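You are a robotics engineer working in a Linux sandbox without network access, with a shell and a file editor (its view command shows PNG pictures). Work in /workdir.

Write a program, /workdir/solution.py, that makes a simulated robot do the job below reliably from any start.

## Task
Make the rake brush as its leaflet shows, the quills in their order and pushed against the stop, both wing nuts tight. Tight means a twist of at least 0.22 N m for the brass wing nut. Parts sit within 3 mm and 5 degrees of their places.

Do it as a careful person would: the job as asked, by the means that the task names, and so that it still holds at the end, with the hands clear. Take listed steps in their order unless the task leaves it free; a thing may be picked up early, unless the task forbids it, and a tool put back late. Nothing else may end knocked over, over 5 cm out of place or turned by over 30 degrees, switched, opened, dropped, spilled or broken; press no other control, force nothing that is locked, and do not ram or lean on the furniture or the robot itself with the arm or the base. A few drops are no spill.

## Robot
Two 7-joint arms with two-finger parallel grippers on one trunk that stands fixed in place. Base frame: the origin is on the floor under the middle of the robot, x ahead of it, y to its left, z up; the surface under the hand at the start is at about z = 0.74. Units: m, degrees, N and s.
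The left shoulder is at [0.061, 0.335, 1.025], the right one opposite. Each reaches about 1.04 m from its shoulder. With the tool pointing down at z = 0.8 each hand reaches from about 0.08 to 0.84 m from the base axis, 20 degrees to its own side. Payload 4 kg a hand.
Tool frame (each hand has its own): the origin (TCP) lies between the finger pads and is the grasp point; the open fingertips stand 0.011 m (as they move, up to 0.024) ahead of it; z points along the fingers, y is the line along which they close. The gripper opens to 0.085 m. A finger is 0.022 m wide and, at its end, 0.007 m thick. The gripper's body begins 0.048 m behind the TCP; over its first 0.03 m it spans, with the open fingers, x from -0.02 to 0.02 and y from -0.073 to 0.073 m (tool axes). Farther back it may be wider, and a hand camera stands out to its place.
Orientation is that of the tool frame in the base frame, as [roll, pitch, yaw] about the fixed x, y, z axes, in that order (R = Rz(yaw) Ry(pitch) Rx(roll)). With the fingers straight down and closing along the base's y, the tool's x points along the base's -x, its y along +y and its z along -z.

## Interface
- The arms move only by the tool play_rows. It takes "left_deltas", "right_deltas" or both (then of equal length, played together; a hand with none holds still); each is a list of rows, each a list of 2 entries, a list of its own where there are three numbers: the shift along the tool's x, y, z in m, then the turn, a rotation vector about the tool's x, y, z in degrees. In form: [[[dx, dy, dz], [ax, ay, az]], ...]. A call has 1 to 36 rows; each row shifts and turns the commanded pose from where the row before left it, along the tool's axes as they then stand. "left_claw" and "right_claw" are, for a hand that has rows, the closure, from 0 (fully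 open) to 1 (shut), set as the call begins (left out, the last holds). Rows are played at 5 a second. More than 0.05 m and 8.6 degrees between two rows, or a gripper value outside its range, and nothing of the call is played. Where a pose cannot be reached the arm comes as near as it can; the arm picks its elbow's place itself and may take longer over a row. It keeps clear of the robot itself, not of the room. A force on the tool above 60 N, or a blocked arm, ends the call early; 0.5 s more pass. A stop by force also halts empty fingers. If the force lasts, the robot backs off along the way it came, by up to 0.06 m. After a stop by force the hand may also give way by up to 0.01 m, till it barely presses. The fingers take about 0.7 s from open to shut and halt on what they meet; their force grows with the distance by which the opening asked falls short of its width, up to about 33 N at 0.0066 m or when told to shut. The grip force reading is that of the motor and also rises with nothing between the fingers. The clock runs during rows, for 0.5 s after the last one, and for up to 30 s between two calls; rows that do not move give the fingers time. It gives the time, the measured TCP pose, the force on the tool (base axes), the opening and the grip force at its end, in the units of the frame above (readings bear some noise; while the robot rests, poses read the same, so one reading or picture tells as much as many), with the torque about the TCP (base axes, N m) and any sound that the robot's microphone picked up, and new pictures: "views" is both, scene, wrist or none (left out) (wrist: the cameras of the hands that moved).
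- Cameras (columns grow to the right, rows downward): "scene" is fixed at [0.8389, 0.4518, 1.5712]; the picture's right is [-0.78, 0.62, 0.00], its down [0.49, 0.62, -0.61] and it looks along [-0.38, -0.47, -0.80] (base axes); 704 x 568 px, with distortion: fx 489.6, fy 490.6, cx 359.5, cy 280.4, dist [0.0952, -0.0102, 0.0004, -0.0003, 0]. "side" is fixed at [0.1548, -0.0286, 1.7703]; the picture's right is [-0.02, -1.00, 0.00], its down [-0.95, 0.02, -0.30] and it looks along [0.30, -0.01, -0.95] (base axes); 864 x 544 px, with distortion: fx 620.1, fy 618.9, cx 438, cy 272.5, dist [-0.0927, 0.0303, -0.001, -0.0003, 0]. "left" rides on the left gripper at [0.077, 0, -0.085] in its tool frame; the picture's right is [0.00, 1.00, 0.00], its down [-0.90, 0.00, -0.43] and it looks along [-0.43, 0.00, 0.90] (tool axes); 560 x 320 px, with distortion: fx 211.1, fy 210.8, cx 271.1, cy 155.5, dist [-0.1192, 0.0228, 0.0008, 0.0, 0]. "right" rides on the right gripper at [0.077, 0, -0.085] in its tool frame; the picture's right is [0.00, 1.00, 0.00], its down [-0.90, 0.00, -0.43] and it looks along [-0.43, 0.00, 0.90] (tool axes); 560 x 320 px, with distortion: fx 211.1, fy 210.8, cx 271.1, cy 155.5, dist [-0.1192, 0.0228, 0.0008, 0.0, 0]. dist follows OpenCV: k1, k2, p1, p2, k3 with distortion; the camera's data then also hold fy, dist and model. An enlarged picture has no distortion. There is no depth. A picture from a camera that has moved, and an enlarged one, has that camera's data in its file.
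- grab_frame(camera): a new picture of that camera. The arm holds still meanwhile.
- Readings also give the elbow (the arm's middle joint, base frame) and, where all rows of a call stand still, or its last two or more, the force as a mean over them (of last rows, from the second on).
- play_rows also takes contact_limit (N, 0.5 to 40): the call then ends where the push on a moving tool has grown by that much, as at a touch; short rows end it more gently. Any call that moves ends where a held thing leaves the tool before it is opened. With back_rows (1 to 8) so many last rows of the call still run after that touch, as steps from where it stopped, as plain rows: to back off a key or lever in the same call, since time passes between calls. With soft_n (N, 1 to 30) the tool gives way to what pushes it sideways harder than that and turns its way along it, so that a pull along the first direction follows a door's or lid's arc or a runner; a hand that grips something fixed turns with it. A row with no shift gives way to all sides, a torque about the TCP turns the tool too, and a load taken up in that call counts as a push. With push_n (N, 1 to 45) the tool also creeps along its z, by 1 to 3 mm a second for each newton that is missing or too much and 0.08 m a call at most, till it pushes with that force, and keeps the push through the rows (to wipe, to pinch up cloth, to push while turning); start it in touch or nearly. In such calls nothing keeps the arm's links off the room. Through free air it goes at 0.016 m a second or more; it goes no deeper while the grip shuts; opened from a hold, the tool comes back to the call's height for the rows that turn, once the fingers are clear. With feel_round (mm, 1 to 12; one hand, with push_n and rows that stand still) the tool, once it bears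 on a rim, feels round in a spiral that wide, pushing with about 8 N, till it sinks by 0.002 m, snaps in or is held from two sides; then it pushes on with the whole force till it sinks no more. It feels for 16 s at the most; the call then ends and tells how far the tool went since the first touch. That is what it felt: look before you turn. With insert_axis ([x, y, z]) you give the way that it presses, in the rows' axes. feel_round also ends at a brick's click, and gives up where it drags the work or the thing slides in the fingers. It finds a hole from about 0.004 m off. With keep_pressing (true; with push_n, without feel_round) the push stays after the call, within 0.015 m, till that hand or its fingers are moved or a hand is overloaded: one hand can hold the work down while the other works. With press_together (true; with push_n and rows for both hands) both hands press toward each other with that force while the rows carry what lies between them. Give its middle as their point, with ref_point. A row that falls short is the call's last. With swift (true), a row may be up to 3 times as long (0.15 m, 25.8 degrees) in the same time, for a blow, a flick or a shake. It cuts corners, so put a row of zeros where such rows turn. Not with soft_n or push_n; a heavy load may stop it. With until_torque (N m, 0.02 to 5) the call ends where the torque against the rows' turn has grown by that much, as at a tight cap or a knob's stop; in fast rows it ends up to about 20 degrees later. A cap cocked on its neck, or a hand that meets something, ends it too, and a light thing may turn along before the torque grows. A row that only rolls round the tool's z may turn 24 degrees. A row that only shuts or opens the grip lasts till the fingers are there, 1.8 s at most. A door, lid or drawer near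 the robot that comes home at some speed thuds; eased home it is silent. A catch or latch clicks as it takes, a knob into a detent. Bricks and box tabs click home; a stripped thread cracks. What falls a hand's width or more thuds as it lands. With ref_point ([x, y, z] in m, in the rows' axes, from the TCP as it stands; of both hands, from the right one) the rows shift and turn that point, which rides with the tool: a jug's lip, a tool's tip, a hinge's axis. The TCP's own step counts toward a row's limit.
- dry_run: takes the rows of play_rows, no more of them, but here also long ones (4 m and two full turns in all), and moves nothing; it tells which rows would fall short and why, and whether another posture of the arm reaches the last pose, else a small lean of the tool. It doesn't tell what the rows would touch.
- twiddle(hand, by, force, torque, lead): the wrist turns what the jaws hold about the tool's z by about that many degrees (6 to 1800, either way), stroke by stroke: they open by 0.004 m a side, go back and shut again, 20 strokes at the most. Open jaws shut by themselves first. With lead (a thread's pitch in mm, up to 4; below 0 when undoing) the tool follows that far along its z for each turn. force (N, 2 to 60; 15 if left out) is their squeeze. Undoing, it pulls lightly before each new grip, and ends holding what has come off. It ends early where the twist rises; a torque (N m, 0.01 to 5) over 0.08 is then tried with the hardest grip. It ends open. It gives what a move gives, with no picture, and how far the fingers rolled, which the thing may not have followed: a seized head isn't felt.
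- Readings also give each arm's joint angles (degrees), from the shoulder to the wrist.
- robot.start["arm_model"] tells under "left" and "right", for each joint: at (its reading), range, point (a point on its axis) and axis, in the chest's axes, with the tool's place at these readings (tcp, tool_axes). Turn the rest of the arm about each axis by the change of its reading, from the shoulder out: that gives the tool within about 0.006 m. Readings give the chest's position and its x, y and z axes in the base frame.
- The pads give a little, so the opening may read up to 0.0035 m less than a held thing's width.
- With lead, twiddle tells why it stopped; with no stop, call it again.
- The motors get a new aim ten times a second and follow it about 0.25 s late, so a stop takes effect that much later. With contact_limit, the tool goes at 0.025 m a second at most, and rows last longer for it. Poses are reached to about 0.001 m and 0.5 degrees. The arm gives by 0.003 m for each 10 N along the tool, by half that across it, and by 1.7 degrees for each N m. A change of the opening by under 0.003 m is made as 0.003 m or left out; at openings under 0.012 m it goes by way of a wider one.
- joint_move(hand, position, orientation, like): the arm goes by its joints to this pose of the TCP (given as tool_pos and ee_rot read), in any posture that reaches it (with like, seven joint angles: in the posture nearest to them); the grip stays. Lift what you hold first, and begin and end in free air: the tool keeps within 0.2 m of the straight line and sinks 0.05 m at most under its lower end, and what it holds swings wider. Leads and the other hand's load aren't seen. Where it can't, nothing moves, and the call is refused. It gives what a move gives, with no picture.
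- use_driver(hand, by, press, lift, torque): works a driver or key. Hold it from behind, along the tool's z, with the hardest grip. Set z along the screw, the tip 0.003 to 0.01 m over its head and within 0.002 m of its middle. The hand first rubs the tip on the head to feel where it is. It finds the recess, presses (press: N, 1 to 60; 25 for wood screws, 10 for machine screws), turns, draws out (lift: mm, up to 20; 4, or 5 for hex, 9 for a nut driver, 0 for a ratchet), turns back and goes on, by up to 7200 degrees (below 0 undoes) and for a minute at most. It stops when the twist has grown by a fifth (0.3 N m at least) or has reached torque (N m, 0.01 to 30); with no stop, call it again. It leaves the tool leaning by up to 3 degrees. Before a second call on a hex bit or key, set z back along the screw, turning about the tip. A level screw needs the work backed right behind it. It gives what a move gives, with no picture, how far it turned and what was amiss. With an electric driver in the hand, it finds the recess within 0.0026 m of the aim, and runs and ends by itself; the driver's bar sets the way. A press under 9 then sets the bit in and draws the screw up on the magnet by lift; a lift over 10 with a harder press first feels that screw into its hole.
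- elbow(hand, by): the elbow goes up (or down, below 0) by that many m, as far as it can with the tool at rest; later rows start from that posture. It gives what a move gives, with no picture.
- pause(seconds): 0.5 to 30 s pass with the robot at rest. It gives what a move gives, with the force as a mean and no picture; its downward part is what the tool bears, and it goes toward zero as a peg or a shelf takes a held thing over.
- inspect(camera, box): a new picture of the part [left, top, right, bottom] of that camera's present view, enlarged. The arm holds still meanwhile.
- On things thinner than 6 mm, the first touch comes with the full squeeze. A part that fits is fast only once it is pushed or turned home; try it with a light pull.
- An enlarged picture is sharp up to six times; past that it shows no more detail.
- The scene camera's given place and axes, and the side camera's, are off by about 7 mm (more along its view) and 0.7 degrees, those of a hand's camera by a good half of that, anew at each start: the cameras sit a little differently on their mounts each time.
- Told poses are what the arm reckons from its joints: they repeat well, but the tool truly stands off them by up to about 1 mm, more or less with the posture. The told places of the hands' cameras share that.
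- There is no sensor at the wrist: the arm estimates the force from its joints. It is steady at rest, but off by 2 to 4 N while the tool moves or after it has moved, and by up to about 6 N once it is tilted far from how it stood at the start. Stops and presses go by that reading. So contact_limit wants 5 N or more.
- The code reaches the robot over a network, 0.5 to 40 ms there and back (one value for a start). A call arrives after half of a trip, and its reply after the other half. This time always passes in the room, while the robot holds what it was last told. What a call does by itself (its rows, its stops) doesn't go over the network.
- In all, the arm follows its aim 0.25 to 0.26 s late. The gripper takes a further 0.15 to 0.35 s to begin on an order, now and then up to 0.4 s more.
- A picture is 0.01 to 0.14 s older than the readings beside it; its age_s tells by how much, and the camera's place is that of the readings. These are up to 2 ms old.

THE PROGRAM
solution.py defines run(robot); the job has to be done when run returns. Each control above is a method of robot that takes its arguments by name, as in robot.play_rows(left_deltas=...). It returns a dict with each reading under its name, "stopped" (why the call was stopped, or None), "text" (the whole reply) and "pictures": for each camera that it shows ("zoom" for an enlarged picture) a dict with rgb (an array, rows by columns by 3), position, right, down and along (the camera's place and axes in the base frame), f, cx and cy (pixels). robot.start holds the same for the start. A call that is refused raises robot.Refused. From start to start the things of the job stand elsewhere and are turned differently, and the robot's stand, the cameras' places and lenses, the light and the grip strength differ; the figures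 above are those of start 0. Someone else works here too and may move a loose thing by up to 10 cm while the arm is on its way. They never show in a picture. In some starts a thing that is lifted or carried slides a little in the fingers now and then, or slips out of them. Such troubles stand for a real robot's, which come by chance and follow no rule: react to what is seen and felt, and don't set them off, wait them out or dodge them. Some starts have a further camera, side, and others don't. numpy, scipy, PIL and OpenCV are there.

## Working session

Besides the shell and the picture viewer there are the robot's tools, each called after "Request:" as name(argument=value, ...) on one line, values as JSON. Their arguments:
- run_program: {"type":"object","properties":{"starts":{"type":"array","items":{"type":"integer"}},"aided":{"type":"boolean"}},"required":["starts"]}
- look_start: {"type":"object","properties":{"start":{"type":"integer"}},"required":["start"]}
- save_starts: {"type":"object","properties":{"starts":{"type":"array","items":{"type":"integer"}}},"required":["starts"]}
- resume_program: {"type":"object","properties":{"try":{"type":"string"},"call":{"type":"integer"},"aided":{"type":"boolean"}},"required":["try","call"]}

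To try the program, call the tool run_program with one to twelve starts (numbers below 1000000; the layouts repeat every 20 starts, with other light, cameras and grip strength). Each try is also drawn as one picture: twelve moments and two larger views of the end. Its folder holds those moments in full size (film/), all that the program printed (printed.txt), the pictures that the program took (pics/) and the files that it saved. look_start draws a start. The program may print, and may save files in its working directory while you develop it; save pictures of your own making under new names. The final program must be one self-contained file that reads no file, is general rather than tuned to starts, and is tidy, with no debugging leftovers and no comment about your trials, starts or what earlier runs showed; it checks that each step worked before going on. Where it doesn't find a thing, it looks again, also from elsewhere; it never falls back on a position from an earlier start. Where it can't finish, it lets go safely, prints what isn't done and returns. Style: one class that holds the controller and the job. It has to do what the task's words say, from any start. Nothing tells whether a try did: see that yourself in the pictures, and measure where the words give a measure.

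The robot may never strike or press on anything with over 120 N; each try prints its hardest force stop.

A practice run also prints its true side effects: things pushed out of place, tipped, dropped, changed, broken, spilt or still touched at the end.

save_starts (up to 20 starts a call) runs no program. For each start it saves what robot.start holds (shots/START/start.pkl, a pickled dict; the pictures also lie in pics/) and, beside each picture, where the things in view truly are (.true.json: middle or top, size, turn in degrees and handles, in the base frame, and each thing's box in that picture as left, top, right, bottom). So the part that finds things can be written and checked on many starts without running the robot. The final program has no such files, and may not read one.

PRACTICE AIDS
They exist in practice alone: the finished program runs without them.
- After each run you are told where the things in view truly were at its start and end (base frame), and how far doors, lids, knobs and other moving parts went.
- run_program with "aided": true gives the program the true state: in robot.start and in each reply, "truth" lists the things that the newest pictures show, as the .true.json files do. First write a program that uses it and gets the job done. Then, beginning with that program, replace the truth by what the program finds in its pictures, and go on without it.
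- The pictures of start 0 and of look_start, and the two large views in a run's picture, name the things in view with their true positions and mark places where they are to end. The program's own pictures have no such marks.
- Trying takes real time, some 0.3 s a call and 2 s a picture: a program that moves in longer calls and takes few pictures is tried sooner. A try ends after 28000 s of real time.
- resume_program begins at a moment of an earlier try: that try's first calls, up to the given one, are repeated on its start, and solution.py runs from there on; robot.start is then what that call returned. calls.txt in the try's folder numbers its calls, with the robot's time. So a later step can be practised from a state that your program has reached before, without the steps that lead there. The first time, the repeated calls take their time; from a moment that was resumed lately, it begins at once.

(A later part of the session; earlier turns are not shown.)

```bash
cd /workdir && ls && cat build.sh && wc -l src/* dev/* && cat src/a_head.py
```

```text
build.sh
cal_ds.pkl
dev
fit0.py
last.sh
lib0.py
mont.py
ortho0.py
pics
pics.sh
runs
sb.sh
shots
solution.py
src
start0
truth_tab.py
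truth_tab2.py
v
z0.npy
#!/bin/bash
# build.sh [extra files...] -> solution.py
cd /workdir; cat src/a_head.py src/b_job.py "$@" > solution.py; python -c "import ast;ast.parse(open('solution.py').read())" && wc -l solution.py
   488 src/a_head.py
   612 src/b_job.py
   460 dev/b_job_old.py
    55 dev/ba.py
     3 dev/cal0.pkl
    37 dev/collect.py
    70 dev/collect2.py
   167 dev/core.py
     4 dev/data.py
    88 dev/debug.py
    26 dev/env.py
    21 dev/m1.py
    22 dev/m2.py
    58 dev/m3.py
    25 dev/r1.py
     6 dev/rlib.py
  1234 dev/sol_024.py
     9 dev/t1.py
     8 dev/t10.py
     6 dev/t11.py
    13 dev/t12.py
    15 dev/t13.py
    13 dev/t14.py
    20 dev/t15.py
     7 dev/t16.py
    15 dev/t2.py
    40 dev/t3.py
    14 dev/t4.py
    19 dev/t5.py
    32 dev/t6.py
    23 dev/t7.py
     9 dev/t8.py
    17 dev/t9.py
    23 dev/tools.py
   134 dev/vis.py
    41 dev/x1.py
  3834 total
"""Makes the rake brush: seven quills, the cork strip, the red clamp bar and two wing nuts.

Things are found with the hand cameras, first roughly on a plan of the table top, then exactly by
fitting their outlines to close pictures. Every step is looked at afterwards and redone if need be.
Poses are 4 x 4 matrices in the base frame, in metres and degrees; shapes are given in millimetres.
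"""
import itertools
from types import SimpleNamespace

import cv2
import numpy as np
from scipy.spatial.transform import Rotation

MM = 0.001
TABLE = 0.74
UP = np.array([0.0, 0.0, 1.0])
SIDE = {"left": 1, "right": -1}
OTHER = {"left": "right", "right": "left"}
JAW = 0.085
STILL = [[0, 0, 0], [0, 0, 0]]
TRAVEL_HEIGHT = TABLE + 0.09

PLAN_CELL = 2 * MM
PLAN_CORNER = np.array([0.16, -0.56])
PLAN_SHAPE = (370, 560)


# Poses

def wrap(angle, period=360.0):
    return (angle + period / 2) % period - period / 2


def frame(origin=(0, 0, 0), yaw=0.0, pitch=0.0):
    pose = np.eye(4)
    pose[:3, :3] = Rotation.from_euler("ZY", [yaw, pitch], degrees=True).as_matrix()
    pose[:3, 3] = origin
    return pose


def nudge(step):
    """The pose of a shift followed by a rotation vector, six numbers in all."""
    pose = np.eye(4)
    pose[:3, :3] = Rotation.from_rotvec(step[3:6], degrees=True).as_matrix()
    pose[:3, 3] = step[:3]
    return pose


def gap(start, end):
    """The step that leads from one pose to another, in the axes of the first."""
    change = np.linalg.inv(start) @ end
    return np.r_[change[:3, 3], Rotation.from_matrix(change[:3, :3]).as_rotvec(degrees=True)]


def carry(pose, points):
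    return np.asarray(points, float) @ pose[:3, :3].T + pose[:3, 3]


def placed(thing, pose):
    return [carry(pose, solid) for solid in thing.solids]


def raised(pose, height):
    return frame(height * UP) @ pose


def distance(one, other):
    """How far apart two poses are, seen from above."""
    return np.linalg.norm(one[:2, 3] - other[:2, 3])


def yaw_of(pose):
    return np.degrees(np.arctan2(-pose[0, 1], pose[1, 1]))


def lean_of(pose):
    return np.degrees(np.arcsin(pose[2, 0]))


def hand_pose(tcp, yaw, lean=0.0):
    """Fingers down. At yaw 0 the camera is on the robot's side; a lean above 0 lifts the camera."""
    return frame(tcp, yaw, lean) @ np.diag([-1.0, 1.0, -1.0, 1.0])


def tip_reach(opening):
    """How far the fingertips stand ahead of the TCP."""
    return MM * np.interp(opening / MM, [17, 26, 34, 43, 51, 68, 85], [24.2, 23.8, 23.2, 22.0, 20.8, 16.9, 11.3])


def pinch(tips, yaw, opening, lean=0.0):
    """The hand's pose that has the middle between the fingertips at tips."""
    return hand_pose(tips, yaw, lean) @ frame(-tip_reach(opening) * UP)


def arm_vector(hand, tool):
    """From the shoulder to the wrist."""
    return tool[:3, 3] - 0.309 * tool[:3, 2] - (0.061, 0.335 * SIDE[hand], 1.025)


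def strain(hand, tool, margin=0.0):
    """How far a pose lies outside the arm's reach."""
    length = np.linalg.norm(arm_vector(hand, tool))
    return max(0, 0.248 + margin - length, length + margin - 0.72)


def easy_yaw(hand, yaw):
    """Of yaw and its opposite, the one nearer to the middle of the wrist's range."""
    return wrap(yaw - 155 * SIDE[hand], 180) + 155 * SIDE[hand]


# Parts: each is a list of convex solids with their colours

def block(xs, ys, zs):
    return MM * np.array(list(itertools.product(xs, ys, zs)), float)


def rod(axis, *rings, at=(0, 0)):
    """A round solid along an axis, from (place, radius) pairs."""
    angles = np.linspace(0, 2 * np.pi, 24, endpoint=False)
    circle = np.c_[np.cos(angles), np.sin(angles)]
    return MM * np.vstack([np.insert(at + radius * circle, axis, place, axis=1) for place, radius in rings])


def finger_solids(opening):
    half, tip = opening / 2 / MM, tip_reach(opening) / MM
    solids = [block((-22, 22), (-45, 45), (-80, -46))]
    for side in (-1, 1):
        solids.append(block((-12, 12), (side * (half - 0.7), side * (half + 14)), (tip - 40, tip + 1)))
        solids.append(np.vstack([block((-16, 16), (side * (half - 1), side * (half + 27)), (tip - 55, tip - 37)),
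                                 block((-21, 21), (side * 5, side * 72), (-70,))]))
    return solids


def part(name, solids, colours, marks, edged, level, spread, period=360):
    """marks: the groups of solids that give it away on the plan; edged: how many solids have a sharp outline;
    level: how high its origin usually lies; spread: how far it may be off a pose from the plan (mm, degrees)."""
    return SimpleNamespace(name=name, solids=solids, colours=colours, marks=marks, edged=edged, level=level * MM,
                           spread=spread, period=period)


# Ranges of log(red / green) and log(blue / green), taken relative to the table top.
TABLE_TINT = (-0.08, 0.24, -0.1, 0.07)
WOOD_TINT = (0.17, 9, -9, 9)
CORK_TINT = (0.28, 0.56, -0.52, -0.255)
RED_TINT = (0.53, 9, -0.12, 9)
CANE_TINT = (0.05, 0.235, -9, -0.02)
TWINE_TINT = (0.225, 0.42, -0.4, -0.08)
BRASS_TINT = (0.1, 0.6, -9, -0.26)
BRASS_OVER_RED_TINT = (0.1, 9, -9, -0.26)
TUFT_TINTS = {"pine": (0.5, 9, -9, -0.14), "flax": (0.19, 0.46, -9, -0.3), "iris": (-9, 0.04, -9, -0.11),
              "coconut": (0.2, 0.55, -0.16, 0.14)}

# The paddle's origin is on the table between the studs; x runs along the head and y towards the tufts.
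STUDS = {"left": -100, "right": 100}
STUD_TOP = 48
BAR_TOP = 40
HEAD = block((-112, 112), (-37.3, 33.2), (0.5, 10))
HANDLE = MM * np.array([(side * x, y, z) for side in (-1, 1) for z in (3, 14.5)
                        for x, y in ((11.2, -37), (15, -141.3), (9.2, -158), (4.6, -161.7))])
STOP = block((-90, 90), (-37, -31.5), (10, 20))
TRIM = [block((-90, 90), (24, 30), (10, 18))] + [rod(2, (10, 3), (STUD_TOP, 3), at=(x, 0)) for x in STUDS.values()]
PADDLE = part("paddle", [HEAD, HANDLE, STOP] + TRIM, [WOOD_TINT] * 6,
              [[0], [1]], 3, 0, (5, 5, 0, 0, 0, 3))

# A quill's origin is the middle of its butt; x runs towards the tuft.
QUILL_SOLIDS = [rod(0, (0, 5), (1, 6), (71.4, 6)), rod(0, (71.4, 7.3), (86.6, 7.3)), rod(0, (88, 6.5), (124, 9))]
QUILLS = {kind: part(kind + " quill", QUILL_SOLIDS, [CANE_TINT, TWINE_TINT, tint], [[0], [2]], 2, 12, (5, 5, 6, 0, 3, 4))
          for kind, tint in TUFT_TINTS.items()}
ORDER = ("pine", "flax", "iris", "coconut", "iris", "flax", "pine")

# A strip's origin is the middle of its underside.
CORK = part("cork strip", [block((-112, 112), (-11, 11), (0, 6))], [CORK_TINT], [[0]], 1, 12, (5, 5, 10, 0, 4, 3), 180)
BAR = part("red clamp bar", [block((-112, 112), (-11, 11), (0, 12))], [RED_TINT], [[0]], 1, 4, (5, 5, 10, 0, 4, 3), 180)

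# What is laid on the paddle, in the leaflet's order, and where.
LAYERS = [(QUILLS[kind], frame((x * MM, -31.3 * MM, 16 * MM), 90)) for kind, x in zip(ORDER, range(-78, 79, 26))]
LAYERS += [(CORK, frame(22 * MM * UP)), (BAR, frame(28 * MM * UP))]

# A nut's origin is the middle of its base, with the wings along y. It stands upright, lies on its hub with the bore
# along x, or is tilted further and rests on its wing tips.
WING = ((6, 2), (12, 4.2), (17, 11.2), (16.4, 17), (11.2, 18), (6, 10))
NUT_SOLIDS = [rod(2, (0, 6.6), (0.4, 7), (9.6, 7), (10, 6.6))] + [
    MM * np.array([(x, side * y, z) for x in (-1.5, 1.5) for y, z in WING]) for side in (-1, 1)]
NUT = part("wing nut", NUT_SOLIDS, [BRASS_TINT] * 3, [[0, 1, 2]], 3, 0, (4, 4, 0, 0, 0, 10), 180)
NUT_OVER_BAR = part("wing nut", NUT_SOLIDS, [BRASS_OVER_RED_TINT] * 3, [], 3, 0, (0.3, 0.3, 4, 0, 0, 15))
LYING_NUT = part("lying wing nut", [solid[:, ::-1] for solid in NUT_SOLIDS], [BRASS_TINT] * 3, [[0, 1, 2]], 3, 7,
                 (4, 4, 0, 8, 0, 10))
TILTED_NUT = part("tilted wing nut", [carry(frame(pitch=33), solid) for solid in LYING_NUT.solids], [BRASS_TINT] * 3,
                  [[0, 1, 2]], 3, 11.1, (4, 4, 0, 0, 0, 10))
# For each: where the fingertips go (mm along x and above the table), and the hand's lean at taking and at setting down.
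NUT_GRASPS = {NUT.name: (0, 7, 0, 0), LYING_NUT.name: (11, 1.6, -10, 57), TILTED_NUT.name: (6, 1.6, -10, 15)}
PITCH = 1.0
# The nuts must be tight to 0.22 N m. The arm's torque reading is only good to about 0.3 N m, so it must show more.
TIGHT_READING = 0.7


def nut_grasp(hand, shape, pose):
    along, height, lean, _ = NUT_GRASPS[shape.name]
    yaw = easy_yaw(hand, yaw_of(pose)) if shape is NUT else yaw_of(pose) + 180
    return pinch((*carry(pose, (along * MM, 0, 0))[:2], TABLE + height * MM), yaw, 34 * MM, lean)


def quill_grasp(pose, along=43.5 * MM):
    return pinch(carry(pose, (along, 0, -3.5 * MM)), yaw_of(pose) + 180, 12 * MM)


def strip_grasp(hand, strip, pose, along=0.0):
    yaw = easy_yaw(hand, yaw_of(pose))
    ahead = along * np.sign(pose[:3, 0] @ frame(yaw=yaw)[:3, 0])
    return pinch(carry(pose, (ahead, 0, (1 if strip is CORK else 3) * MM)), yaw, 22 * MM)


# Pictures

def camera_pose(picture):
    pose = np.eye(4)
    axes = np.stack([picture["right"], picture["down"], picture["along"]], 1)
    pose[:3, :3] = Rotation.from_matrix(axes).as_matrix()
    pose[:3, 3] = picture["position"]
    return pose


def project(view, points):
    local = (np.asarray(points) - view.pose[:3, 3]) @ view.pose[:3, :3]
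    return view.f * local[..., :2] / np.maximum(local[..., 2:], 1e-3) + view.centre


def sample(image, pixels):
    pixels = pixels.astype(np.float32)
    return cv2.remap(image, pixels[..., 0], pixels[..., 1], cv2.INTER_LINEAR)


def fill(shape, outlines, grow=0):
    """A mask of the convex hulls of some sets of pixels, grown by so many pixels."""
    mask = np.zeros(shape[:2], np.uint8)
    for pixels in outlines:
        cv2.fillConvexPoly(mask, cv2.convexHull(np.round(16 * pixels.clip(-1e4, 1e4)).astype(np.int32)), 1, shift=4)
    return cv2.dilate(mask, cv2.getStructuringElement(cv2.MORPH_ELLIPSE, (2 * grow + 1, 2 * grow + 1))) > 0


def chroma(rgb):
    light = np.log(cv2.GaussianBlur(rgb.astype(np.float32), (0, 0), 0.6) + 4)
    return light[..., ::2] - light[..., 1:2]


def table_chroma(rgb):
    values = chroma(rgb).reshape(-1, 2)
    rough = np.median(values[values.sum(1) < np.percentile(values.sum(1), 35)], axis=0)
    return np.median(values[np.linalg.norm(values - rough, axis=1) < 0.08], axis=0)


def tint_of(rgb, table):
    """Each pixel's hue relative to the table. Wood and brass that glare are given their hue back."""
    tint = chroma(rgb) - table
    tint[..., 0] = np.where(rgb[..., 0] >= 250, np.maximum(tint[..., 0], 0.32), tint[..., 0])
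    tint[..., 1] = np.where(rgb[..., 1] >= 246, np.minimum(tint[..., 1], -0.4), tint[..., 1])
    return tint


def likeness(tint, colour):
    """1 well inside a colour's range, 0 well outside."""
    red, blue = tint[..., 0], tint[..., 1]
    depth = np.minimum.reduce([red - colour[0], colour[1] - red, blue - colour[2], colour[3] - blue])
    return np.clip(0.5 + depth / 0.08, 0, 1)


def unhidden(view, hidden=()):
    """1 where neither the fingers nor the hidden solids are in the picture."""
    solids = [carry(view.tool, solid) for solid in finger_solids(view.opening)] + list(hidden)
    return 1 - fill(view.tint.shape, [project(view, solid) for solid in solids], 1).astype(np.float32)


def outline(view, thing, pose):
    """Points along the thing's outline, in its own frame, with their outward normals in the picture and their solids."""
    hulls, points, normals, owners = [], [], [], []
    for i, solid in enumerate(thing.solids):
        pixels = project(view, carry(pose, solid))
        order = cv2.convexHull(pixels.astype(np.float32), returnPoints=False).ravel()
        sides = np.roll(pixels[order], -1, 0) - pixels[order]
        lengths = np.maximum(np.linalg.norm(sides, axis=1), 1e-9)
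        outward = sides[:, ::-1] * (1, -1) / lengths[:, None]
        hulls.append((pixels[order], outward))
        if i < thing.edged:
            run = np.r_[0, np.cumsum(lengths)]
            at = np.arange(2, run[-1], max(4, run[-1] / 600))
            k = np.searchsorted(run, at) - 1
            share = ((at - run[k]) / lengths[k])[:, None]
            points.append(solid[order[k]] * (1 - share) + solid[np.roll(order, -1)[k]] * share)
            normals.append(outward[k])
            owners.append(np.full(len(k), i))
    points, normals, owners = np.vstack(points), np.vstack(normals), np.concatenate(owners)
    beside = project(view, carry(pose, points)) + 2 * normals
    keep = np.ones(len(points), bool)
    for i, (corners, outward) in enumerate(hulls):
        covers = np.array([j < i or (j > i and thing.colours[j] == thing.colours[i]) for j in range(thing.edged)])
        keep &= ~covers[owners] | (((beside[:, None] - corners) * outward).sum(2).max(1) > 0.5)
    return points[keep], normals[keep], owners[keep]


def find_edges(view, thing, pose, reach, clear):
    """Where the picture shows the thing's outline, within reach (mm) of where pose puts it."""
    points, normals, owners = outline(view, thing, pose)
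    pixels = project(view, carry(pose, points))
    if not len(points):
        return SimpleNamespace(points=points, normals=normals, pixels=pixels, shown=0, scale=1.0)
    scale = MM * view.f / np.linalg.norm(carry(pose, points.mean(0)) - view.pose[:3, 3])
    span = max(int(reach * scale), 2)
    offsets = np.arange(-span - 3, span + 4)
    lines = pixels[:, None] + offsets[:, None] * normals[:, None]
    usable = cv2.erode(sample(clear, lines), np.ones((1, 7), np.uint8)) > 0.99
    tints = sample(view.tint, lines)
    inside = likeness(tints, np.array(thing.colours, np.float32)[owners].T[..., None])
    drop = cv2.filter2D(inside, -1, np.array([[1, 2, 2, 0, -2, -2, -1]]) / 5) * usable
    best = 3 + (drop * (1 - 0.3 * (offsets / span) ** 2))[:, 3:-3].argmax(1)
    each = np.arange(len(points))
    found = usable[:, span + 3] & (drop[each, best] > 0.3)
    across = sample(view.rgb, lines)[each[:, None], best[:, None] + np.arange(-3, 4)] + 1.0
    beyond = across[:, -1:] / np.linalg.norm(across[:, -1:], axis=2, keepdims=True)
    foreign = across - beyond * (across * beyond).sum(2, keepdims=True)
    filled = (foreign * foreign[:, :1]).sum(2) / ((foreign[:, :1] ** 2).sum(2) + 1e-9)
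    edge = pixels + (offsets[best] - 3.5 + filled.clip(0, 1).sum(1))[:, None] * normals
    return SimpleNamespace(points=points[found], normals=normals[found], pixels=edge[found],
                           shown=usable[:, span + 3].sum(), scale=scale)


def align(views, thing, place, count, reaches, hidden=()):
    """Finds the count numbers, each of the order of 1, for which place(numbers) puts the thing's outline on its
    edges in the views. Returns them and, for each view, the share of the outline that is matched."""
    def errors(numbers):
        pose = place(numbers)
        return [((project(view, carry(pose, e.points)) - e.pixels) * e.normals).sum(1) for view, e in zip(views, edges)]

    numbers = np.zeros(count)
    clear = [unhidden(view, hidden) for view in views]
    for reach in reaches:
        pose = place(numbers)
        edges = [find_edges(view, thing, pose, reach, mask) for view, mask in zip(views, clear)]
        slack = np.concatenate([np.full(len(e.points), max(0.7, reach * e.scale / 3)) for e in edges])
        for _ in range(4):
            now = np.concatenate(errors(numbers))
            slopes = np.stack([np.concatenate(errors(numbers + step)) - now for step in 1e-3 * np.eye(count)]) / 1e-3
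            weighted = slopes * 0.25 / (1 + (now / slack) ** 2)
            numbers = numbers - np.linalg.solve(weighted @ slopes.T + np.eye(count), weighted @ now + numbers)
    return numbers, [(np.abs(error) < max(1.5, 0.6 * e.scale)).sum() / max(e.shown, 30)
                     for error, e in zip(errors(numbers), edges)]


def fit(views, thing, guess, spread=None, hidden=(), reaches=(6, 4, 2, 1.2)):
    """The thing's pose near guess, and how well the worst of the views bears it out (0 to 1)."""
    spread = np.array(spread or thing.spread) * (MM, MM, MM, 1, 1, 1)
    numbers, shares = align(views, thing, lambda numbers: guess @ nudge(numbers * spread), 6, reaches, hidden)
    return guess @ nudge(numbers * spread), min(shares)


def tuft_kind(view, pose):
    """The kind of quill whose colour the tuft of the quill at pose has."""
    tints = view.tint[fill(view.tint.shape, [project(view, carry(pose, rod(0, (92, 4), (115, 4))))])]
    return max(TUFT_TINTS, key=lambda kind: likeness(tints, TUFT_TINTS[kind]).sum())


def fit_mount(views, paddle):
    """How a camera truly sits on its mount, from several views of the paddle; also the paddle and the match."""
    def place(numbers):
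        for view in views:
            view.pose = view.told @ nudge(numbers[:6] * spread[:6])
        return paddle @ frame((*(numbers * spread)[6:8], 0), numbers[8] * spread[8])

    spread = np.array([5 * MM, 5 * MM, 5 * MM, 0.6, 0.6, 0.6, 10 * MM, 10 * MM, 5])
    numbers, shares = align(views, PADDLE, place, 9, (12, 8, 4, 2, 1.2, 1.2))
    return nudge(numbers[:6] * spread[:6]), place(numbers), min(shares)


# The plan: the table top's tint as seen from straight above, NaN where it has not been seen

def cells(points):
    """Column and row on the plan."""
    return ((np.asarray(points)[..., :2] - PLAN_CORNER) / PLAN_CELL)[..., ::-1]


def draw_plan(plan, views):
    """Enters some views on the plan, taking each cell from the one that looks down on it most steeply."""
    ground = PLAN_CORNER + PLAN_CELL * np.moveaxis(np.indices(PLAN_SHAPE), 0, -1)
    points = np.dstack([ground, np.full(PLAN_SHAPE, TABLE + 13 * MM)])
    best = np.full(PLAN_SHAPE, 0.65)
    for view in views:
        pixels = project(view, points)
        rays = view.pose[:3, 3] - points
        steepness = rays[..., 2] / np.linalg.norm(rays, axis=2) * (sample(unhidden(view), pixels) > 0.99)
        plan[steepness > best] = sample(view.tint, pixels)[steepness > best]
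        best = np.maximum(best, steepness)


def match(plan, thing, near=None):
    """The places on the plan, or on the part of it near a pose, that look like the thing: (score, pose), best first."""
    radius = int(np.linalg.norm(np.vstack(thing.solids)[:, :2], axis=1).max() / PLAN_CELL) + 6
    size = (2 * radius + 1,) * 2
    low, high = np.zeros(2, int), PLAN_SHAPE
    if near is not None:
        middle = cells(near[:3, 3])[::-1].astype(int)
        low, high = (middle - radius - 10).clip(0), middle + radius + 10
    window = plan[low[0]:high[0], low[1]:high[1]]
    layers = [np.nan_to_num(2 * likeness(window, thing.colours[mark[0]]) - 1) for mark in thing.marks]
    best, heading = np.zeros(window.shape[:2], np.float32), np.zeros(window.shape[:2])
    for yaw in range(0, thing.period, 4 if radius > 30 else 10):
        shapes = [carry(frame(yaw=yaw), solid)[:, 1::-1] / PLAN_CELL + radius for solid in thing.solids]
        score = 1.0
        for mark, layer in zip(thing.marks, layers):
            inside = fill(size, [shapes[i] for i in mark])
            around = fill(size, [shapes[i] for i in mark], 4) & ~fill(size, shapes, 1)
            kernel = (inside / inside.sum() - around / around.sum()) / 2
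            score = np.minimum(score, cv2.filter2D(layer, -1, kernel, borderType=cv2.BORDER_CONSTANT))
        heading[score > best] = yaw
        best = np.maximum(best, score)
    peaks = np.argwhere((best > 0.3) & (best == cv2.dilate(best, np.ones((15, 15), np.uint8))))
    found = [(best[i, j], frame((*(PLAN_CORNER + PLAN_CELL * (low + (i, j))), TABLE + thing.level), heading[i, j]))
             for i, j in peaks]
    if near is not None:
        found = [(score, pose) for score, pose in found if distance(pose, near) < 20 * MM]
    return sorted(found, key=lambda item: -item[0])


def erase(plan, solids):
    plan[fill(PLAN_SHAPE, [cells(solid) for solid in solids], 2)] = 0


def clutter(plan, pose):
    """How much of a small ring around a pose is not bare table."""
    ring = carry(pose, rod(2, (0, 28)))
    return 1 - np.nan_to_num(likeness(sample(plan, cells(ring)[None]), TABLE_TINT)).mean()


def free_room(plan, ignored=()):
    """For each cell of the plan, the distance to the nearest thing on the table or to its edge. Stains do not count."""
    taken = (np.nan_to_num(likeness(plan, TABLE_TINT)) < 0.5) & ~fill(PLAN_SHAPE, [cells(solid) for solid in ignored], 2)
    _, patches = cv2.connectedComponents(cv2.medianBlur(taken.astype(np.uint8), 3))
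    brass = np.bincount(patches.ravel(), (likeness(plan, BRASS_TINT) > 0.5).ravel())
    solid = (np.bincount(patches.ravel()) > 80) | (brass > 8)
    return PLAN_CELL * cv2.distanceTransform(((patches == 0) | ~solid[patches]).astype(np.uint8), cv2.DIST_L2, 3)


def room_at(room, points):
    return sample(room, cells(points))


def grid(xs, ys, step=8):
    """Points all over a rectangle given in millimetres."""
    counts = [int(abs(high - low) / step) + 2 for low, high in (xs, ys)]
    return block(np.linspace(*xs, counts[0]), np.linspace(*ys, counts[1]), (0,))


PADDLE_GROUND = np.vstack([grid((-112, 112), (-37, 33)), grid((-15, 15), (-162, -37))])
WORK_GROUND = np.vstack([grid((-88, 88), (33, 102)), grid((-28, 28), (-140, -110))])


def work_place(room, paddle):
    """Where the paddle should lie: with room for the tufts, in easy reach of both arms, and little moved."""
    shifts = grid((-200, 200), (-200, 200), 10)
    shifts -= shifts[np.linalg.norm(shifts, axis=1).argmin()]
    origins = paddle[:3, 3] + shifts
    stretch = np.max([np.linalg.norm(origins[:, :2] - (0.061, 0.335 * SIDE[hand]), axis=1) - reach
                      for hand, reach in (("left", 0.66), ("right", 0.63))], axis=0)
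    options = []
    for turn in range(-180, 180, 5):
        turned = frame(yaw=yaw_of(paddle) + turn)
        own, work = (room_at(room, origins[:, None] + carry(turned, ground)).min(1)
                     for ground in (PADDLE_GROUND, WORK_GROUND))
        moved = np.linalg.norm(shifts, axis=1) / 0.1 + abs(turn) / 90
        costs = (moved + 2 * (moved > 0) + (stretch.clip(0) / 0.015) ** 2 + ((0.43 - origins[:, 0]).clip(0) / 0.02) ** 2
                 + (max(0, abs(wrap(yaw_of(turned) + 90)) - 15) / 14) ** 2
                 + ((0.018 - own).clip(0) / 0.007) ** 2 + ((0.024 - work).clip(0) / 0.008) ** 2
                 + 1000 * (np.minimum(own, work) < 3 * MM))
        options.append((costs.min(), frame(origins[costs.argmin()]) @ turned))
    return min(options, key=lambda option: option[0])[1]


def nut_place(room, paddle, hand, nut, lean):
    """The hand's pose for setting a nut down: on a free spot that both arms reach, and clear of the brush."""
    options = []
    spots = carry(paddle, grid((-60 * SIDE[hand], -280 * SIDE[hand]), (-240, 40), 15))
    for spot, free in zip(spots, room_at(room, spots[None])[0]):
        reach = sum(strain(each, hand_pose(spot, 0), 0.06) for each in SIDE)
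        for yaw in (60, 80, 100, 120):
            pose = hand_pose(spot, yaw * SIDE[hand], lean)
            body = carry(np.linalg.inv(paddle) @ pose, block((0,), (-75, 0, 75), (-40, -90, -140, -190))) / MM
            over_brush = (np.abs(body[:, 0]) < 125) & (np.abs(body[:, 1] - 35) < 70)
            options.append((np.linalg.norm(spot - nut[:3, 3]) + 30 * max(0, 0.05 - free) + over_brush.sum()
                            + 30 * (reach + strain(hand, raised(pose, 0.05), 0.05)), pose))
    return min(options, key=lambda option: option[0])[1]
```

```bash
cd /workdir && sed -n 1,420p src/b_job.py
```

```text
class RakeBrushMaker:
    """Drives both arms through the leaflet's steps. A step that has not worked raises RuntimeError and is redone."""

    def __init__(self, robot):
        self.robot = robot
        self.readings = robot.start
        self.aim = {hand: self.tool(hand) for hand in SIDE}
        self.lens = {hand: robot.start["pictures"][hand] for hand in SIDE}
        self.mount = {hand: np.linalg.inv(self.tool(hand)) @ camera_pose(self.lens[hand]) for hand in SIDE}
        self.mount_error = {hand: np.eye(4) for hand in SIDE}
        self.calibrated = set()
        self.table_hue = {}
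        self.plan = np.full((*PLAN_SHAPE, 2), np.nan, np.float32)
        self.at_home = set()
        self.loads = {}
        self.paddle = None
        self.work_place = None
        self.seated = {}
        self.nut_levels = {}
        self.tight = set()
        self.retries = 0

    # Moving

    def tool(self, hand):
        pose = np.eye(4)
        pose[:3, :3] = Rotation.from_euler("xyz", self.readings[hand + "_ee_rot"], degrees=True).as_matrix()
        pose[:3, 3] = self.readings[hand + "_tool_pos"]
        return pose

    def opening(self, hand):
        return self.readings[hand + "_opening"]

    def turn_to(self, hand, goal):
        """The turn about the vertical that leads to goal and keeps the last joint off its limits."""
        bearings = [np.degrees(np.arctan2(*arm_vector(hand, pose)[1::-1])) for pose in (self.aim[hand], goal)]

        def cost(turn):
            wrist = self.readings[hand + "_joint angles"][6] - SIDE[hand] * (turn - bearings[1] + bearings[0])
            return abs(turn) + 20 * max(0, abs(wrist) - 150)

        short = wrap(yaw_of(goal) - yaw_of(self.aim[hand]))
        return min((short, short - 360, short + 360), key=cost)

    def rows(self, hand, goals, step):
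        rows, last, yaw = [], self.aim[hand], yaw_of(self.aim[hand])
        for goal in goals:
            start = np.r_[last[:3, 3], yaw, lean_of(last)]
            turn = wrap(yaw_of(goal) - yaw)
            yaw = yaw + turn if abs(turn) < 20 else yaw_of(self.aim[hand]) + self.turn_to(hand, goal)
            way = np.r_[goal[:3, 3], yaw, lean_of(goal)] - start
            count = int(np.ceil(max(np.linalg.norm(way[:3]) / step, np.linalg.norm(way[3:]) / 8, 1e-6)))
            for i in range(1, count + 1):
                at = start + way * i / count
                pose = hand_pose(at[:3], *at[3:])
                row = gap(last, pose)
                rows.append([row[:3].tolist(), row[3:].tolist()])
                last = pose
        return rows

    def play(self, hand, rows, opening=None, **options):
        """Plays any number of rows and follows the commanded pose. Returns why the robot stopped, if it did."""
        self.at_home.discard(hand)
        if opening is not None:
            options[hand + "_claw"] = float(np.clip(1 - opening / JAW, 0, 1))
        for first in range(0, len(rows), 36):
            self.readings = self.robot.play_rows(**{hand + "_deltas": rows[first:first + 36]}, **options)
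            for shift, turn in rows[first:first + 36]:
                self.aim[hand] = self.aim[hand] @ nudge(np.r_[shift, turn])
            miss = gap(self.aim[hand], self.tool(hand))
            astray = np.linalg.norm(miss[:3]) > 1.5 * MM or np.linalg.norm(miss[3:]) > 0.5
            self.aim[hand] = self.aim[hand] @ nudge(miss * (1.0 if self.readings["stopped"] or astray else 0.3))
            if self.readings["stopped"]:
                break
        return self.readings["stopped"]

    def move(self, hand, *goals, step=0.04, slack=4 * MM, **options):
        for way in (goals, goals[-1:]):
            stopped = self.play(hand, self.rows(hand, way, step) + [STILL], **options)
            if stopped:
                raise RuntimeError(stopped)
            if np.linalg.norm(gap(goals[-1], self.tool(hand))[:3]) < slack:
                return
        raise RuntimeError(f"the {hand} hand fell short of its aim")

    def hop(self, hand, goal, **options):
        """Goes to goal by way of a height that clears everything on the table."""
        self.go_home(OTHER[hand])
        start = self.aim[hand]
        height = max(start[2, 3], goal[2, 3], TRAVEL_HEIGHT)
        self.move(hand, raised(start, height - start[2, 3]), raised(goal, height - goal[2, 3]), goal, **options)

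    def roll(self, hand, angle, pace, **options):
        """Turns the hand about its own axis by pace degrees a row: clockwise from above for an angle above 0."""
        count = max(1, int(np.ceil(abs(angle) / pace)))
        return self.play(hand, [[[0, 0, 0], [0, 0, angle / count]]] * count, **options)

    def touch_down(self, hand, goal):
        """Lowers the hand towards goal till what it holds bears on something."""
        self.play(hand, self.rows(hand, [goal], 2 * MM), contact_limit=6)

    def set_opening(self, hand, opening):
        self.play(hand, [STILL], opening=opening)

    def go_home(self, hand):
        """Parks an arm at its side, always in the same posture. An arm that holds something stays."""
        if hand in self.at_home or hand in self.loads:
            return
        if self.aim[hand][2, 3] < 0.9:
            upright = hand_pose((*self.aim[hand][:2, 3], 0.9), yaw_of(self.aim[hand]))
            self.move(hand, raised(self.aim[hand], 20 * MM), upright, slack=0.05)
        self.readings = self.robot.joint_move(hand=hand, position=[0.42, 0.48 * SIDE[hand], 1.0],
                                              orientation=[180, 0, -60 * SIDE[hand]], like=[-30, 15, -20, 100, 10, 65, 80])
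        self.aim[hand] = self.tool(hand)
        if self.readings["stopped"]:
            raise RuntimeError(self.readings["stopped"])
        self.at_home.add(hand)

    # Looking

    def look(self, hand, point, width):
        """An enlarged picture around a point, taking in about the given width there."""
        lens = self.lens[hand]
        size = np.array(lens["rgb"].shape[1::-1])
        local = carry(np.linalg.inv(self.tool(hand) @ self.mount[hand] @ self.mount_error[hand]), point)
        optics = np.array([[lens["f"], 0, lens["cx"]], [0, lens["f"], lens["cy"]], [0, 0, 1]])
        middle = cv2.projectPoints(local[None], np.zeros(3), np.zeros(3), optics, np.array(lens["dist"]))[0].ravel()
        half = size / 2 * np.clip(lens["f"] * width / local[2] / size[0], 1 / 6, 1)
        middle = np.clip(middle, half, size - half)
        box = [int(round(edge)) for edge in (*(middle - half), *(middle + half))]
        picture = self.robot.inspect(camera=hand, box=box)["pictures"]["zoom"]
        if hand not in self.table_hue:
            self.table_hue[hand] = table_chroma(picture["rgb"])
        told = camera_pose(picture)
        return SimpleNamespace(hand=hand, rgb=picture["rgb"], tint=tint_of(picture["rgb"], self.table_hue[hand]), told=told,
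                               pose=told @ self.mount_error[hand], f=picture["f"], tool=self.tool(hand),
                               centre=np.array([picture["cx"], picture["cy"]]), opening=self.opening(hand))

    def look_down(self, hand, point, height, yaw, width, aside=0.0, opening=JAW):
        """A picture of a point from above, or from as near to there as the arm reaches."""
        pose = hand_pose(point, yaw, 10)
        pose[:3, 3] += height * UP + aside * pose[:3, 1] - pose[:3, :3] @ self.mount[hand][:3, 3]
        arm = arm_vector(hand, pose)
        span = np.linalg.norm(arm[:2])
        limits = np.sqrt((np.array([0.28, 0.7]) ** 2 - arm[2] ** 2).clip(0))
        pose[:2, 3] += arm[:2] / span * (np.clip(span, *limits) - span)
        self.hop(hand, pose, opening=opening, slack=0.05)
        return self.look(hand, point, width)

    def survey(self):
        views = [self.look_down(hand, (x, 0.17 * SIDE[hand], TABLE), 0.4 - 0.03 * (self.retries % 3), 180, 0.66)
                 for hand in SIDE for x in (0.42, 0.66)]
        draw_plan(self.plan, views)
        return views

    def calibrate(self, hand):
        """Finds how the hand's camera sits on its mount by looking at the paddle from several sides."""
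        middle = carry(self.paddle, (0, -0.02, 0.01))
        views = [self.look_down(hand, middle, height, yaw * SIDE[hand], 0.36, aside)
                 for height, yaw, aside in ((0.28, 90, 0), (0.2, 180, 0.09), (0.2, 180, -0.09), (0.2, 270, 0))]
        error, paddle, share = fit_mount(views, self.paddle)
        if share < 0.6:
            raise RuntimeError("the views of the paddle do not agree")
        self.mount_error[hand], self.paddle = error, paddle
        self.calibrated.add(hand)

    def cargo(self, paddle, layers=None):
        """The solids of what is on the paddle, or of some of its layers."""
        solids = [solid for layer in (self.seated if layers is None else layers)
                  for solid in placed(LAYERS[layer][0], paddle @ LAYERS[layer][1])]
        return solids + [carry(paddle, rod(2, (38, 19), (65, 19), at=(STUDS[hand], 0))) for hand in self.nut_levels]

    def fit_paddle(self, view, hidden=()):
        paddle, share = fit([view], PADDLE, self.paddle, hidden=self.cargo(self.paddle) + list(hidden))
        if share < 0.55:
            raise RuntimeError("the paddle is not where it was")
        self.paddle = paddle

    def find_paddle(self, views):
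        guesses = [pose for _, pose in match(self.plan, PADDLE)[:3]] + [self.paddle] * (self.paddle is not None)
        fits = [fit([min(views, key=lambda view: distance(view.pose, guess))], PADDLE, guess, (10, 10, 5, 0, 0, 5),
                    self.cargo(guess), (12, 8, 4, 3)) for guess in guesses]
        pose, share = max(fits, key=lambda item: item[1], default=(None, 0))
        if share < 0.45:
            raise RuntimeError("the paddle is not to be seen")
        self.paddle = frame((*pose[:2, 3], TABLE), yaw_of(pose))

    def look_at_paddle(self, hand):
        view = self.look_down(hand, carry(self.paddle, (0, 0.01, 0.012)), 0.2, yaw_of(self.paddle) - 90, 0.3)
        draw_plan(self.plan, [view])
        self.fit_paddle(view)
        return view

    def in_place(self, view, layer):
        """Whether a picture shows a layer in its place: a quill in its slot and at the stop, a strip down on the studs."""
        thing, place = LAYERS[layer]
        above = [other for other in self.seated if other > layer and other >= len(ORDER)]
        if thing is CORK and above:
            return True
        is_quill = layer < len(ORDER)
        pose, share = fit([view], thing, self.paddle @ place, (4, 2, 0, 0, 0, 2) if is_quill else (4, 4, 4, 0, 3, 2),
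                          self.cargo(self.paddle, above))
        limits = ((2.2 if above else 1.4, 2, 1, 1, 1, 3) if is_quill else (2.5, 2.5, 6, 1, 2.5, 2))
        return share > 0.5 and (np.abs(gap(self.paddle @ place, pose) / (MM, MM, MM, 1, 1, 1)) < limits).all()

    def take_stock(self, hand):
        """Looks at the paddle and strikes off what is not in its place. Returns the names of that."""
        view = self.look_at_paddle(hand)
        amiss = []
        for layer in sorted(self.seated, reverse=True):
            if not self.in_place(view, layer):
                amiss.append(self.seated.pop(layer).thing.name)
        return amiss

    def look_at_stud(self, hand):
        """Looks at the stud on the hand's side and notes how far down its nut is. Returns the nut's pose, or None."""
        stud = frame((STUDS[hand] * MM, 0, 42.5 * MM))
        self.hop(hand, hand_pose(carry(self.paddle @ stud, 55 * MM * UP), yaw_of(self.paddle) - 90), opening=46 * MM,
                 slack=0.01)
        view = self.look(hand, (self.paddle @ stud)[:3, 3], 0.26)
        self.nut_levels[hand] = STUD_TOP
        self.fit_paddle(view)
        pose, share = max((fit([view], NUT_OVER_BAR, self.paddle @ stud @ frame(yaw=yaw)) for yaw in range(0, 180, 30)),
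                          key=lambda item: item[1])
        self.nut_levels[hand] = (pose[2, 3] - TABLE) / MM
        if share > 0.55:
            return pose
        del self.nut_levels[hand]
        return None

    def hands_from(self, hand):
        """Both hands in the order of choice: the given one first, unless that has failed twice."""
        return (hand, OTHER[hand])[::(-1) ** (self.retries // 2)]

    def find(self, hands, shapes, near, grasp_of):
        """Looks closely at the likely places on the plan, the nearest first, till one shows the thing in one of its
        shapes. Returns that shape, its pose and the view, which is from the first of the hands that reaches it."""
        def hand_for(shape, pose):
            return min(hands, key=lambda hand: strain(hand, grasp_of(hand, shape, pose), 0.025 * small))

        small = shapes[0] is NUT
        plan = self.plan.copy()
        erase(plan, self.cargo(self.paddle, [layer for layer in self.seated if small or LAYERS[layer][0] is shapes[0]]))
        found = [(distance(pose, near) + 10 * max(0, 0.55 - score) + 0.5 * small * clutter(plan, pose), shape, pose)
                 for shape in shapes for score, pose in match(plan, shape)]
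        for _ in range(4 + self.retries):
            if not found:
                break
            _, shape, guess = min(found, key=lambda item: item[0])
            found = [item for item in found if distance(item[2], guess) > 20 * MM]
            corners = np.vstack(shape.solids)
            length = np.ptp(corners, axis=0).max()
            hand = hand_for(shape, guess)
            view = self.look_down(hand, carry(guess, (corners.min(0) + corners.max(0)) / 2), max(0.19, 1.2 * length),
                                  yaw_of(grasp_of(hand, shape, guess)), 0.07 + 1.9 * length,
                                  aside=0.06 * SIDE[hand] * (-1) ** self.retries)
            draw_plan(self.plan, [view])
            fits = [(shape, *fit([view], shape, pose)) for shape in shapes for _, pose in match(self.plan, shape, guess)[:2]]
            shape, pose, share = max(fits, key=lambda item: item[2], default=(None, None, 0))
            if share > 0.55 and (shape.solids is not QUILL_SOLIDS or shape is QUILLS[tuft_kind(view, pose)]):
                if hand_for(shape, pose) == hand:
                    return shape, pose, view
                hands, found = [OTHER[hand]], [(0, shape, pose)]
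        raise RuntimeError(f"the {shapes[0].name} is not to be seen")

    # Handling

    def approach(self, thing, pose, view, grasp, opening, width):
        """Goes to just above grasp and returns the thing's pose, measured from there and in the earlier view."""
        self.hop(view.hand, raised(grasp, 35 * MM), opening=opening)
        close = self.look(view.hand, carry(grasp, (0 if thing.name in NUT_GRASPS else 0.03, 0, 0.024)), width)
        pose, share = fit([view, close], thing, pose, spread=np.maximum(thing.spread, (0, 0, 5, 0, 0, 0)).tolist())
        if share < 0.5:
            raise RuntimeError(f"the {thing.name} is not where it was")
        return pose

    def take(self, hand, thing, pose, grasp, width, opening):
        """Goes down to grasp and shuts on a thing of the given width, which the given opening lets go again."""
        self.move(hand, raised(grasp, 25 * MM), grasp, step=0.01, contact_limit=12)
        self.set_opening(hand, 0)
        self.loads[hand] = SimpleNamespace(thing=thing, hand=hand, grip=np.linalg.inv(self.tool(hand)) @ pose, width=width,
                                           opening=opening, origin=self.tool(hand))
        erase(self.plan, placed(thing, pose))
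        if not self.holds(hand):
            raise RuntimeError(f"the {thing.name} is not well between the fingers")

    def holds(self, hand):
        return -4.5 * MM < self.opening(hand) - self.loads[hand].width < 2 * MM

    def release(self, hand):
        """Opens and lifts the hand. Returns what it held."""
        self.set_opening(hand, self.loads[hand].opening)
        load = self.loads.pop(hand)
        self.move(hand, raised(self.aim[hand], 30 * MM), step=0.02, slack=0.02)
        return load

    def put_back(self, hand):
        """Frees a hand, first setting down a loose thing that it still holds where it was taken."""
        load = self.loads[hand]
        origin, load.origin = load.origin, None
        if origin is not None and self.opening(hand) > 5 * MM and np.abs(gap(origin, self.tool(hand))[:3]).max() > 3 * MM:
            self.hop(hand, raised(origin, 20 * MM), step=0.03, slack=0.01)
            self.touch_down(hand, origin)
        load.opening = max(load.opening, min(JAW, self.opening(hand) + 4 * MM))
        self.release(hand)

    def line_up(self, hand, place, spread, point, width):
        """From one picture of the load and the paddle, the hand's pose that has the load at a place on the paddle."""
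        load = self.loads[hand]
        view = self.look(hand, point, width)
        pose, share = fit([view], load.thing, view.tool @ load.grip, spread)
        if share < (0.3 if load.thing.solids is QUILL_SOLIDS else 0.5) or not self.holds(hand):
            raise RuntimeError(f"the {load.thing.name} has shifted in the hand")
        load.grip = np.linalg.inv(view.tool) @ pose
        self.fit_paddle(view, placed(load.thing, pose))
        return self.paddle @ place @ np.linalg.inv(load.grip)

    def leave_in_place(self, hand, layer):
        self.seated[layer] = self.release(hand)
        amiss = self.take_stock(hand)
        if amiss:
            raise RuntimeError("not in place: " + ", ".join(amiss))

    # The steps

    def get_bearings(self):
        """Frees the hands and looks at everything afresh."""
        for hand in list(self.loads):
            self.put_back(hand)
        views = self.survey()
        self.find_paddle(views)
        for hand in ("right", "left"):
            if hand not in self.calibrated:
                self.calibrate(hand)
        for view in views:
            view.pose = view.told @ self.mount_error[view.hand]
        draw_plan(self.plan, views)
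        if self.seated:
            self.take_stock("right")
        if self.work_place is None or np.abs(carry(self.work_place, HEAD) - carry(self.paddle, HEAD)).max() > 30 * MM:
            self.make_room()
        if len(self.seated) == len(LAYERS):
            for hand in SIDE:
                self.look_at_stud(hand)

    def make_room(self):
        """Shifts the paddle if the tufts would lie on something or an arm could not reach it."""
        own = placed(PADDLE, self.paddle) + self.cargo(self.paddle)
        if len(ORDER) in self.seated:
            own.append(carry(self.paddle, block((-135, 135), (-30, 30), (0,))))
        room = free_room(self.plan, own)
        goal = work_place(room, self.paddle)
        way = gap(self.paddle, goal)
        if np.linalg.norm(way[:3]) > 15 * MM or abs(way[5]) > 7:
            hand = "left" if self.paddle[1, 3] + goal[1, 3] > 0 else "right"
            self.look_at_paddle(hand)
            yaw = easy_yaw(hand, yaw_of(self.paddle) + 90 + way[5] / 2) - way[5] / 2
            grasp = pinch(carry(self.paddle, (0, -0.054, 0.003)), yaw, 24 * MM)
            self.hop(hand, raised(grasp, 45 * MM), opening=42 * MM)
            self.take(hand, PADDLE, self.paddle, grasp, 24 * MM, 42 * MM)
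            self.loads[hand].origin = None
            grip = self.loads[hand].grip
            end = goal @ np.linalg.inv(grip)
            shift, turn = (end - grasp)[:3, 3], self.turn_to(hand, end)
            swept = [carry(hand_pose(grasp[:3, 3] + share * shift, yaw + share * turn) @ grip, PADDLE_GROUND)
                     for share in np.linspace(0.1, 1, 37)]
            height = (4 if room_at(room, np.array(swept)).min() > 6 * MM else 32) * MM
            self.move(hand, raised(grasp, height), step=0.02)
            self.move(hand, raised(end, height), step=0.02)
            self.play(hand, self.rows(hand, [end], 0.005), contact_limit=10)
            self.release(hand)
            self.paddle = goal
            self.take_stock(hand)
            draw_plan(self.plan, [self.look_down(hand, carry(goal, (0, -0.03, 0)), 0.36, 180, 0.66)])
        self.work_place = self.paddle

    def lay_quill(self, layer):
        """Takes a quill by its cane, brings it over its slot, pushes it against the stop and sets it down."""
        quill, place = LAYERS[layer]
        _, pose, view = self.find(self.hands_from("right"), [quill], self.paddle @ place,
                                  lambda hand, shape, pose: quill_grasp(pose))
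        hand = view.hand
        x, y, _ = carry(np.linalg.inv(self.paddle), pose[:3, 3]) / MM
        in_a_slot = abs(x) < 90 and -45 < y < -15 and abs(wrap(yaw_of(pose) - yaw_of(self.paddle) - 90)) < 10
        along = (12 - y if in_a_slot else 43.5) * MM
        pose = self.approach(quill, pose, view, quill_grasp(pose, along), (16 if in_a_slot else 22) * MM, 0.24)
        pose = frame(pose[:3, 3] + along * pose[2, 0] * UP, yaw_of(pose))
        self.take(hand, quill, pose, quill_grasp(pose, along), 12 * MM, 16 * MM)
        goal = self.paddle @ place @ np.linalg.inv(self.loads[hand].grip)
        self.hop(hand, raised(goal, 22 * MM), step=0.03)
        goal = self.line_up(hand, place, (4, 2, 0, 0, 0, 2), carry(goal, (0.02, 0, 0.012)), 0.26)
        way = [raised(goal, up * MM) @ frame((ahead * MM, 0, 0)) for ahead, up in ((3, 15), (3, 6.5), (-1.4, 6.5), (-2, 0.8))]
        self.move(hand, *way[:3], step=0.005, contact_limit=15)
        self.touch_down(hand, way[3])
        self.leave_in_place(hand, layer)

    def lay_strip(self, layer):
        """Takes the cork or the bar near its middle, where the fingers have room, and lowers it over both studs."""
        strip, place = LAYERS[layer]
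        _, pose, view = self.find(self.hands_from("left"), [strip], self.paddle, strip_grasp)
        hand = view.hand
        room = free_room(self.plan, placed(strip, pose))
        lying = frame(pose[:3, 3], easy_yaw(hand, yaw_of(pose)))

        def awkwardness(along):
            fingers = carry(lying, grid((along - 11, along + 11), (-30, 30)))
            return abs(along + 18) / 40 + (0.008 - room_at(room, fingers[None]).min()).clip(0) / 0.004

        along = sorted(range(-58, 43, 20), key=awkwardness)[self.retries % 3] * MM
        pose = self.approach(strip, pose, view, strip_grasp(hand, strip, pose, along), 34 * MM, 0.5)
        self.take(hand, strip, pose, strip_grasp(hand, strip, pose, along), 22 * MM, 30 * MM)
        grip = self.loads[hand].grip
        place = min((place, place @ frame(yaw=180)),
                    key=lambda place: abs(wrap(yaw_of(self.paddle @ place @ np.linalg.inv(grip)) - 155 * SIDE[hand])))
        goal = self.paddle @ place @ np.linalg.inv(grip)
        above_studs = STUD_TOP * MM - place[2, 3]
        self.hop(hand, raised(goal, above_studs + 10 * MM), step=0.03)
        for height in (above_studs + 3 * MM, 2 * MM):
```

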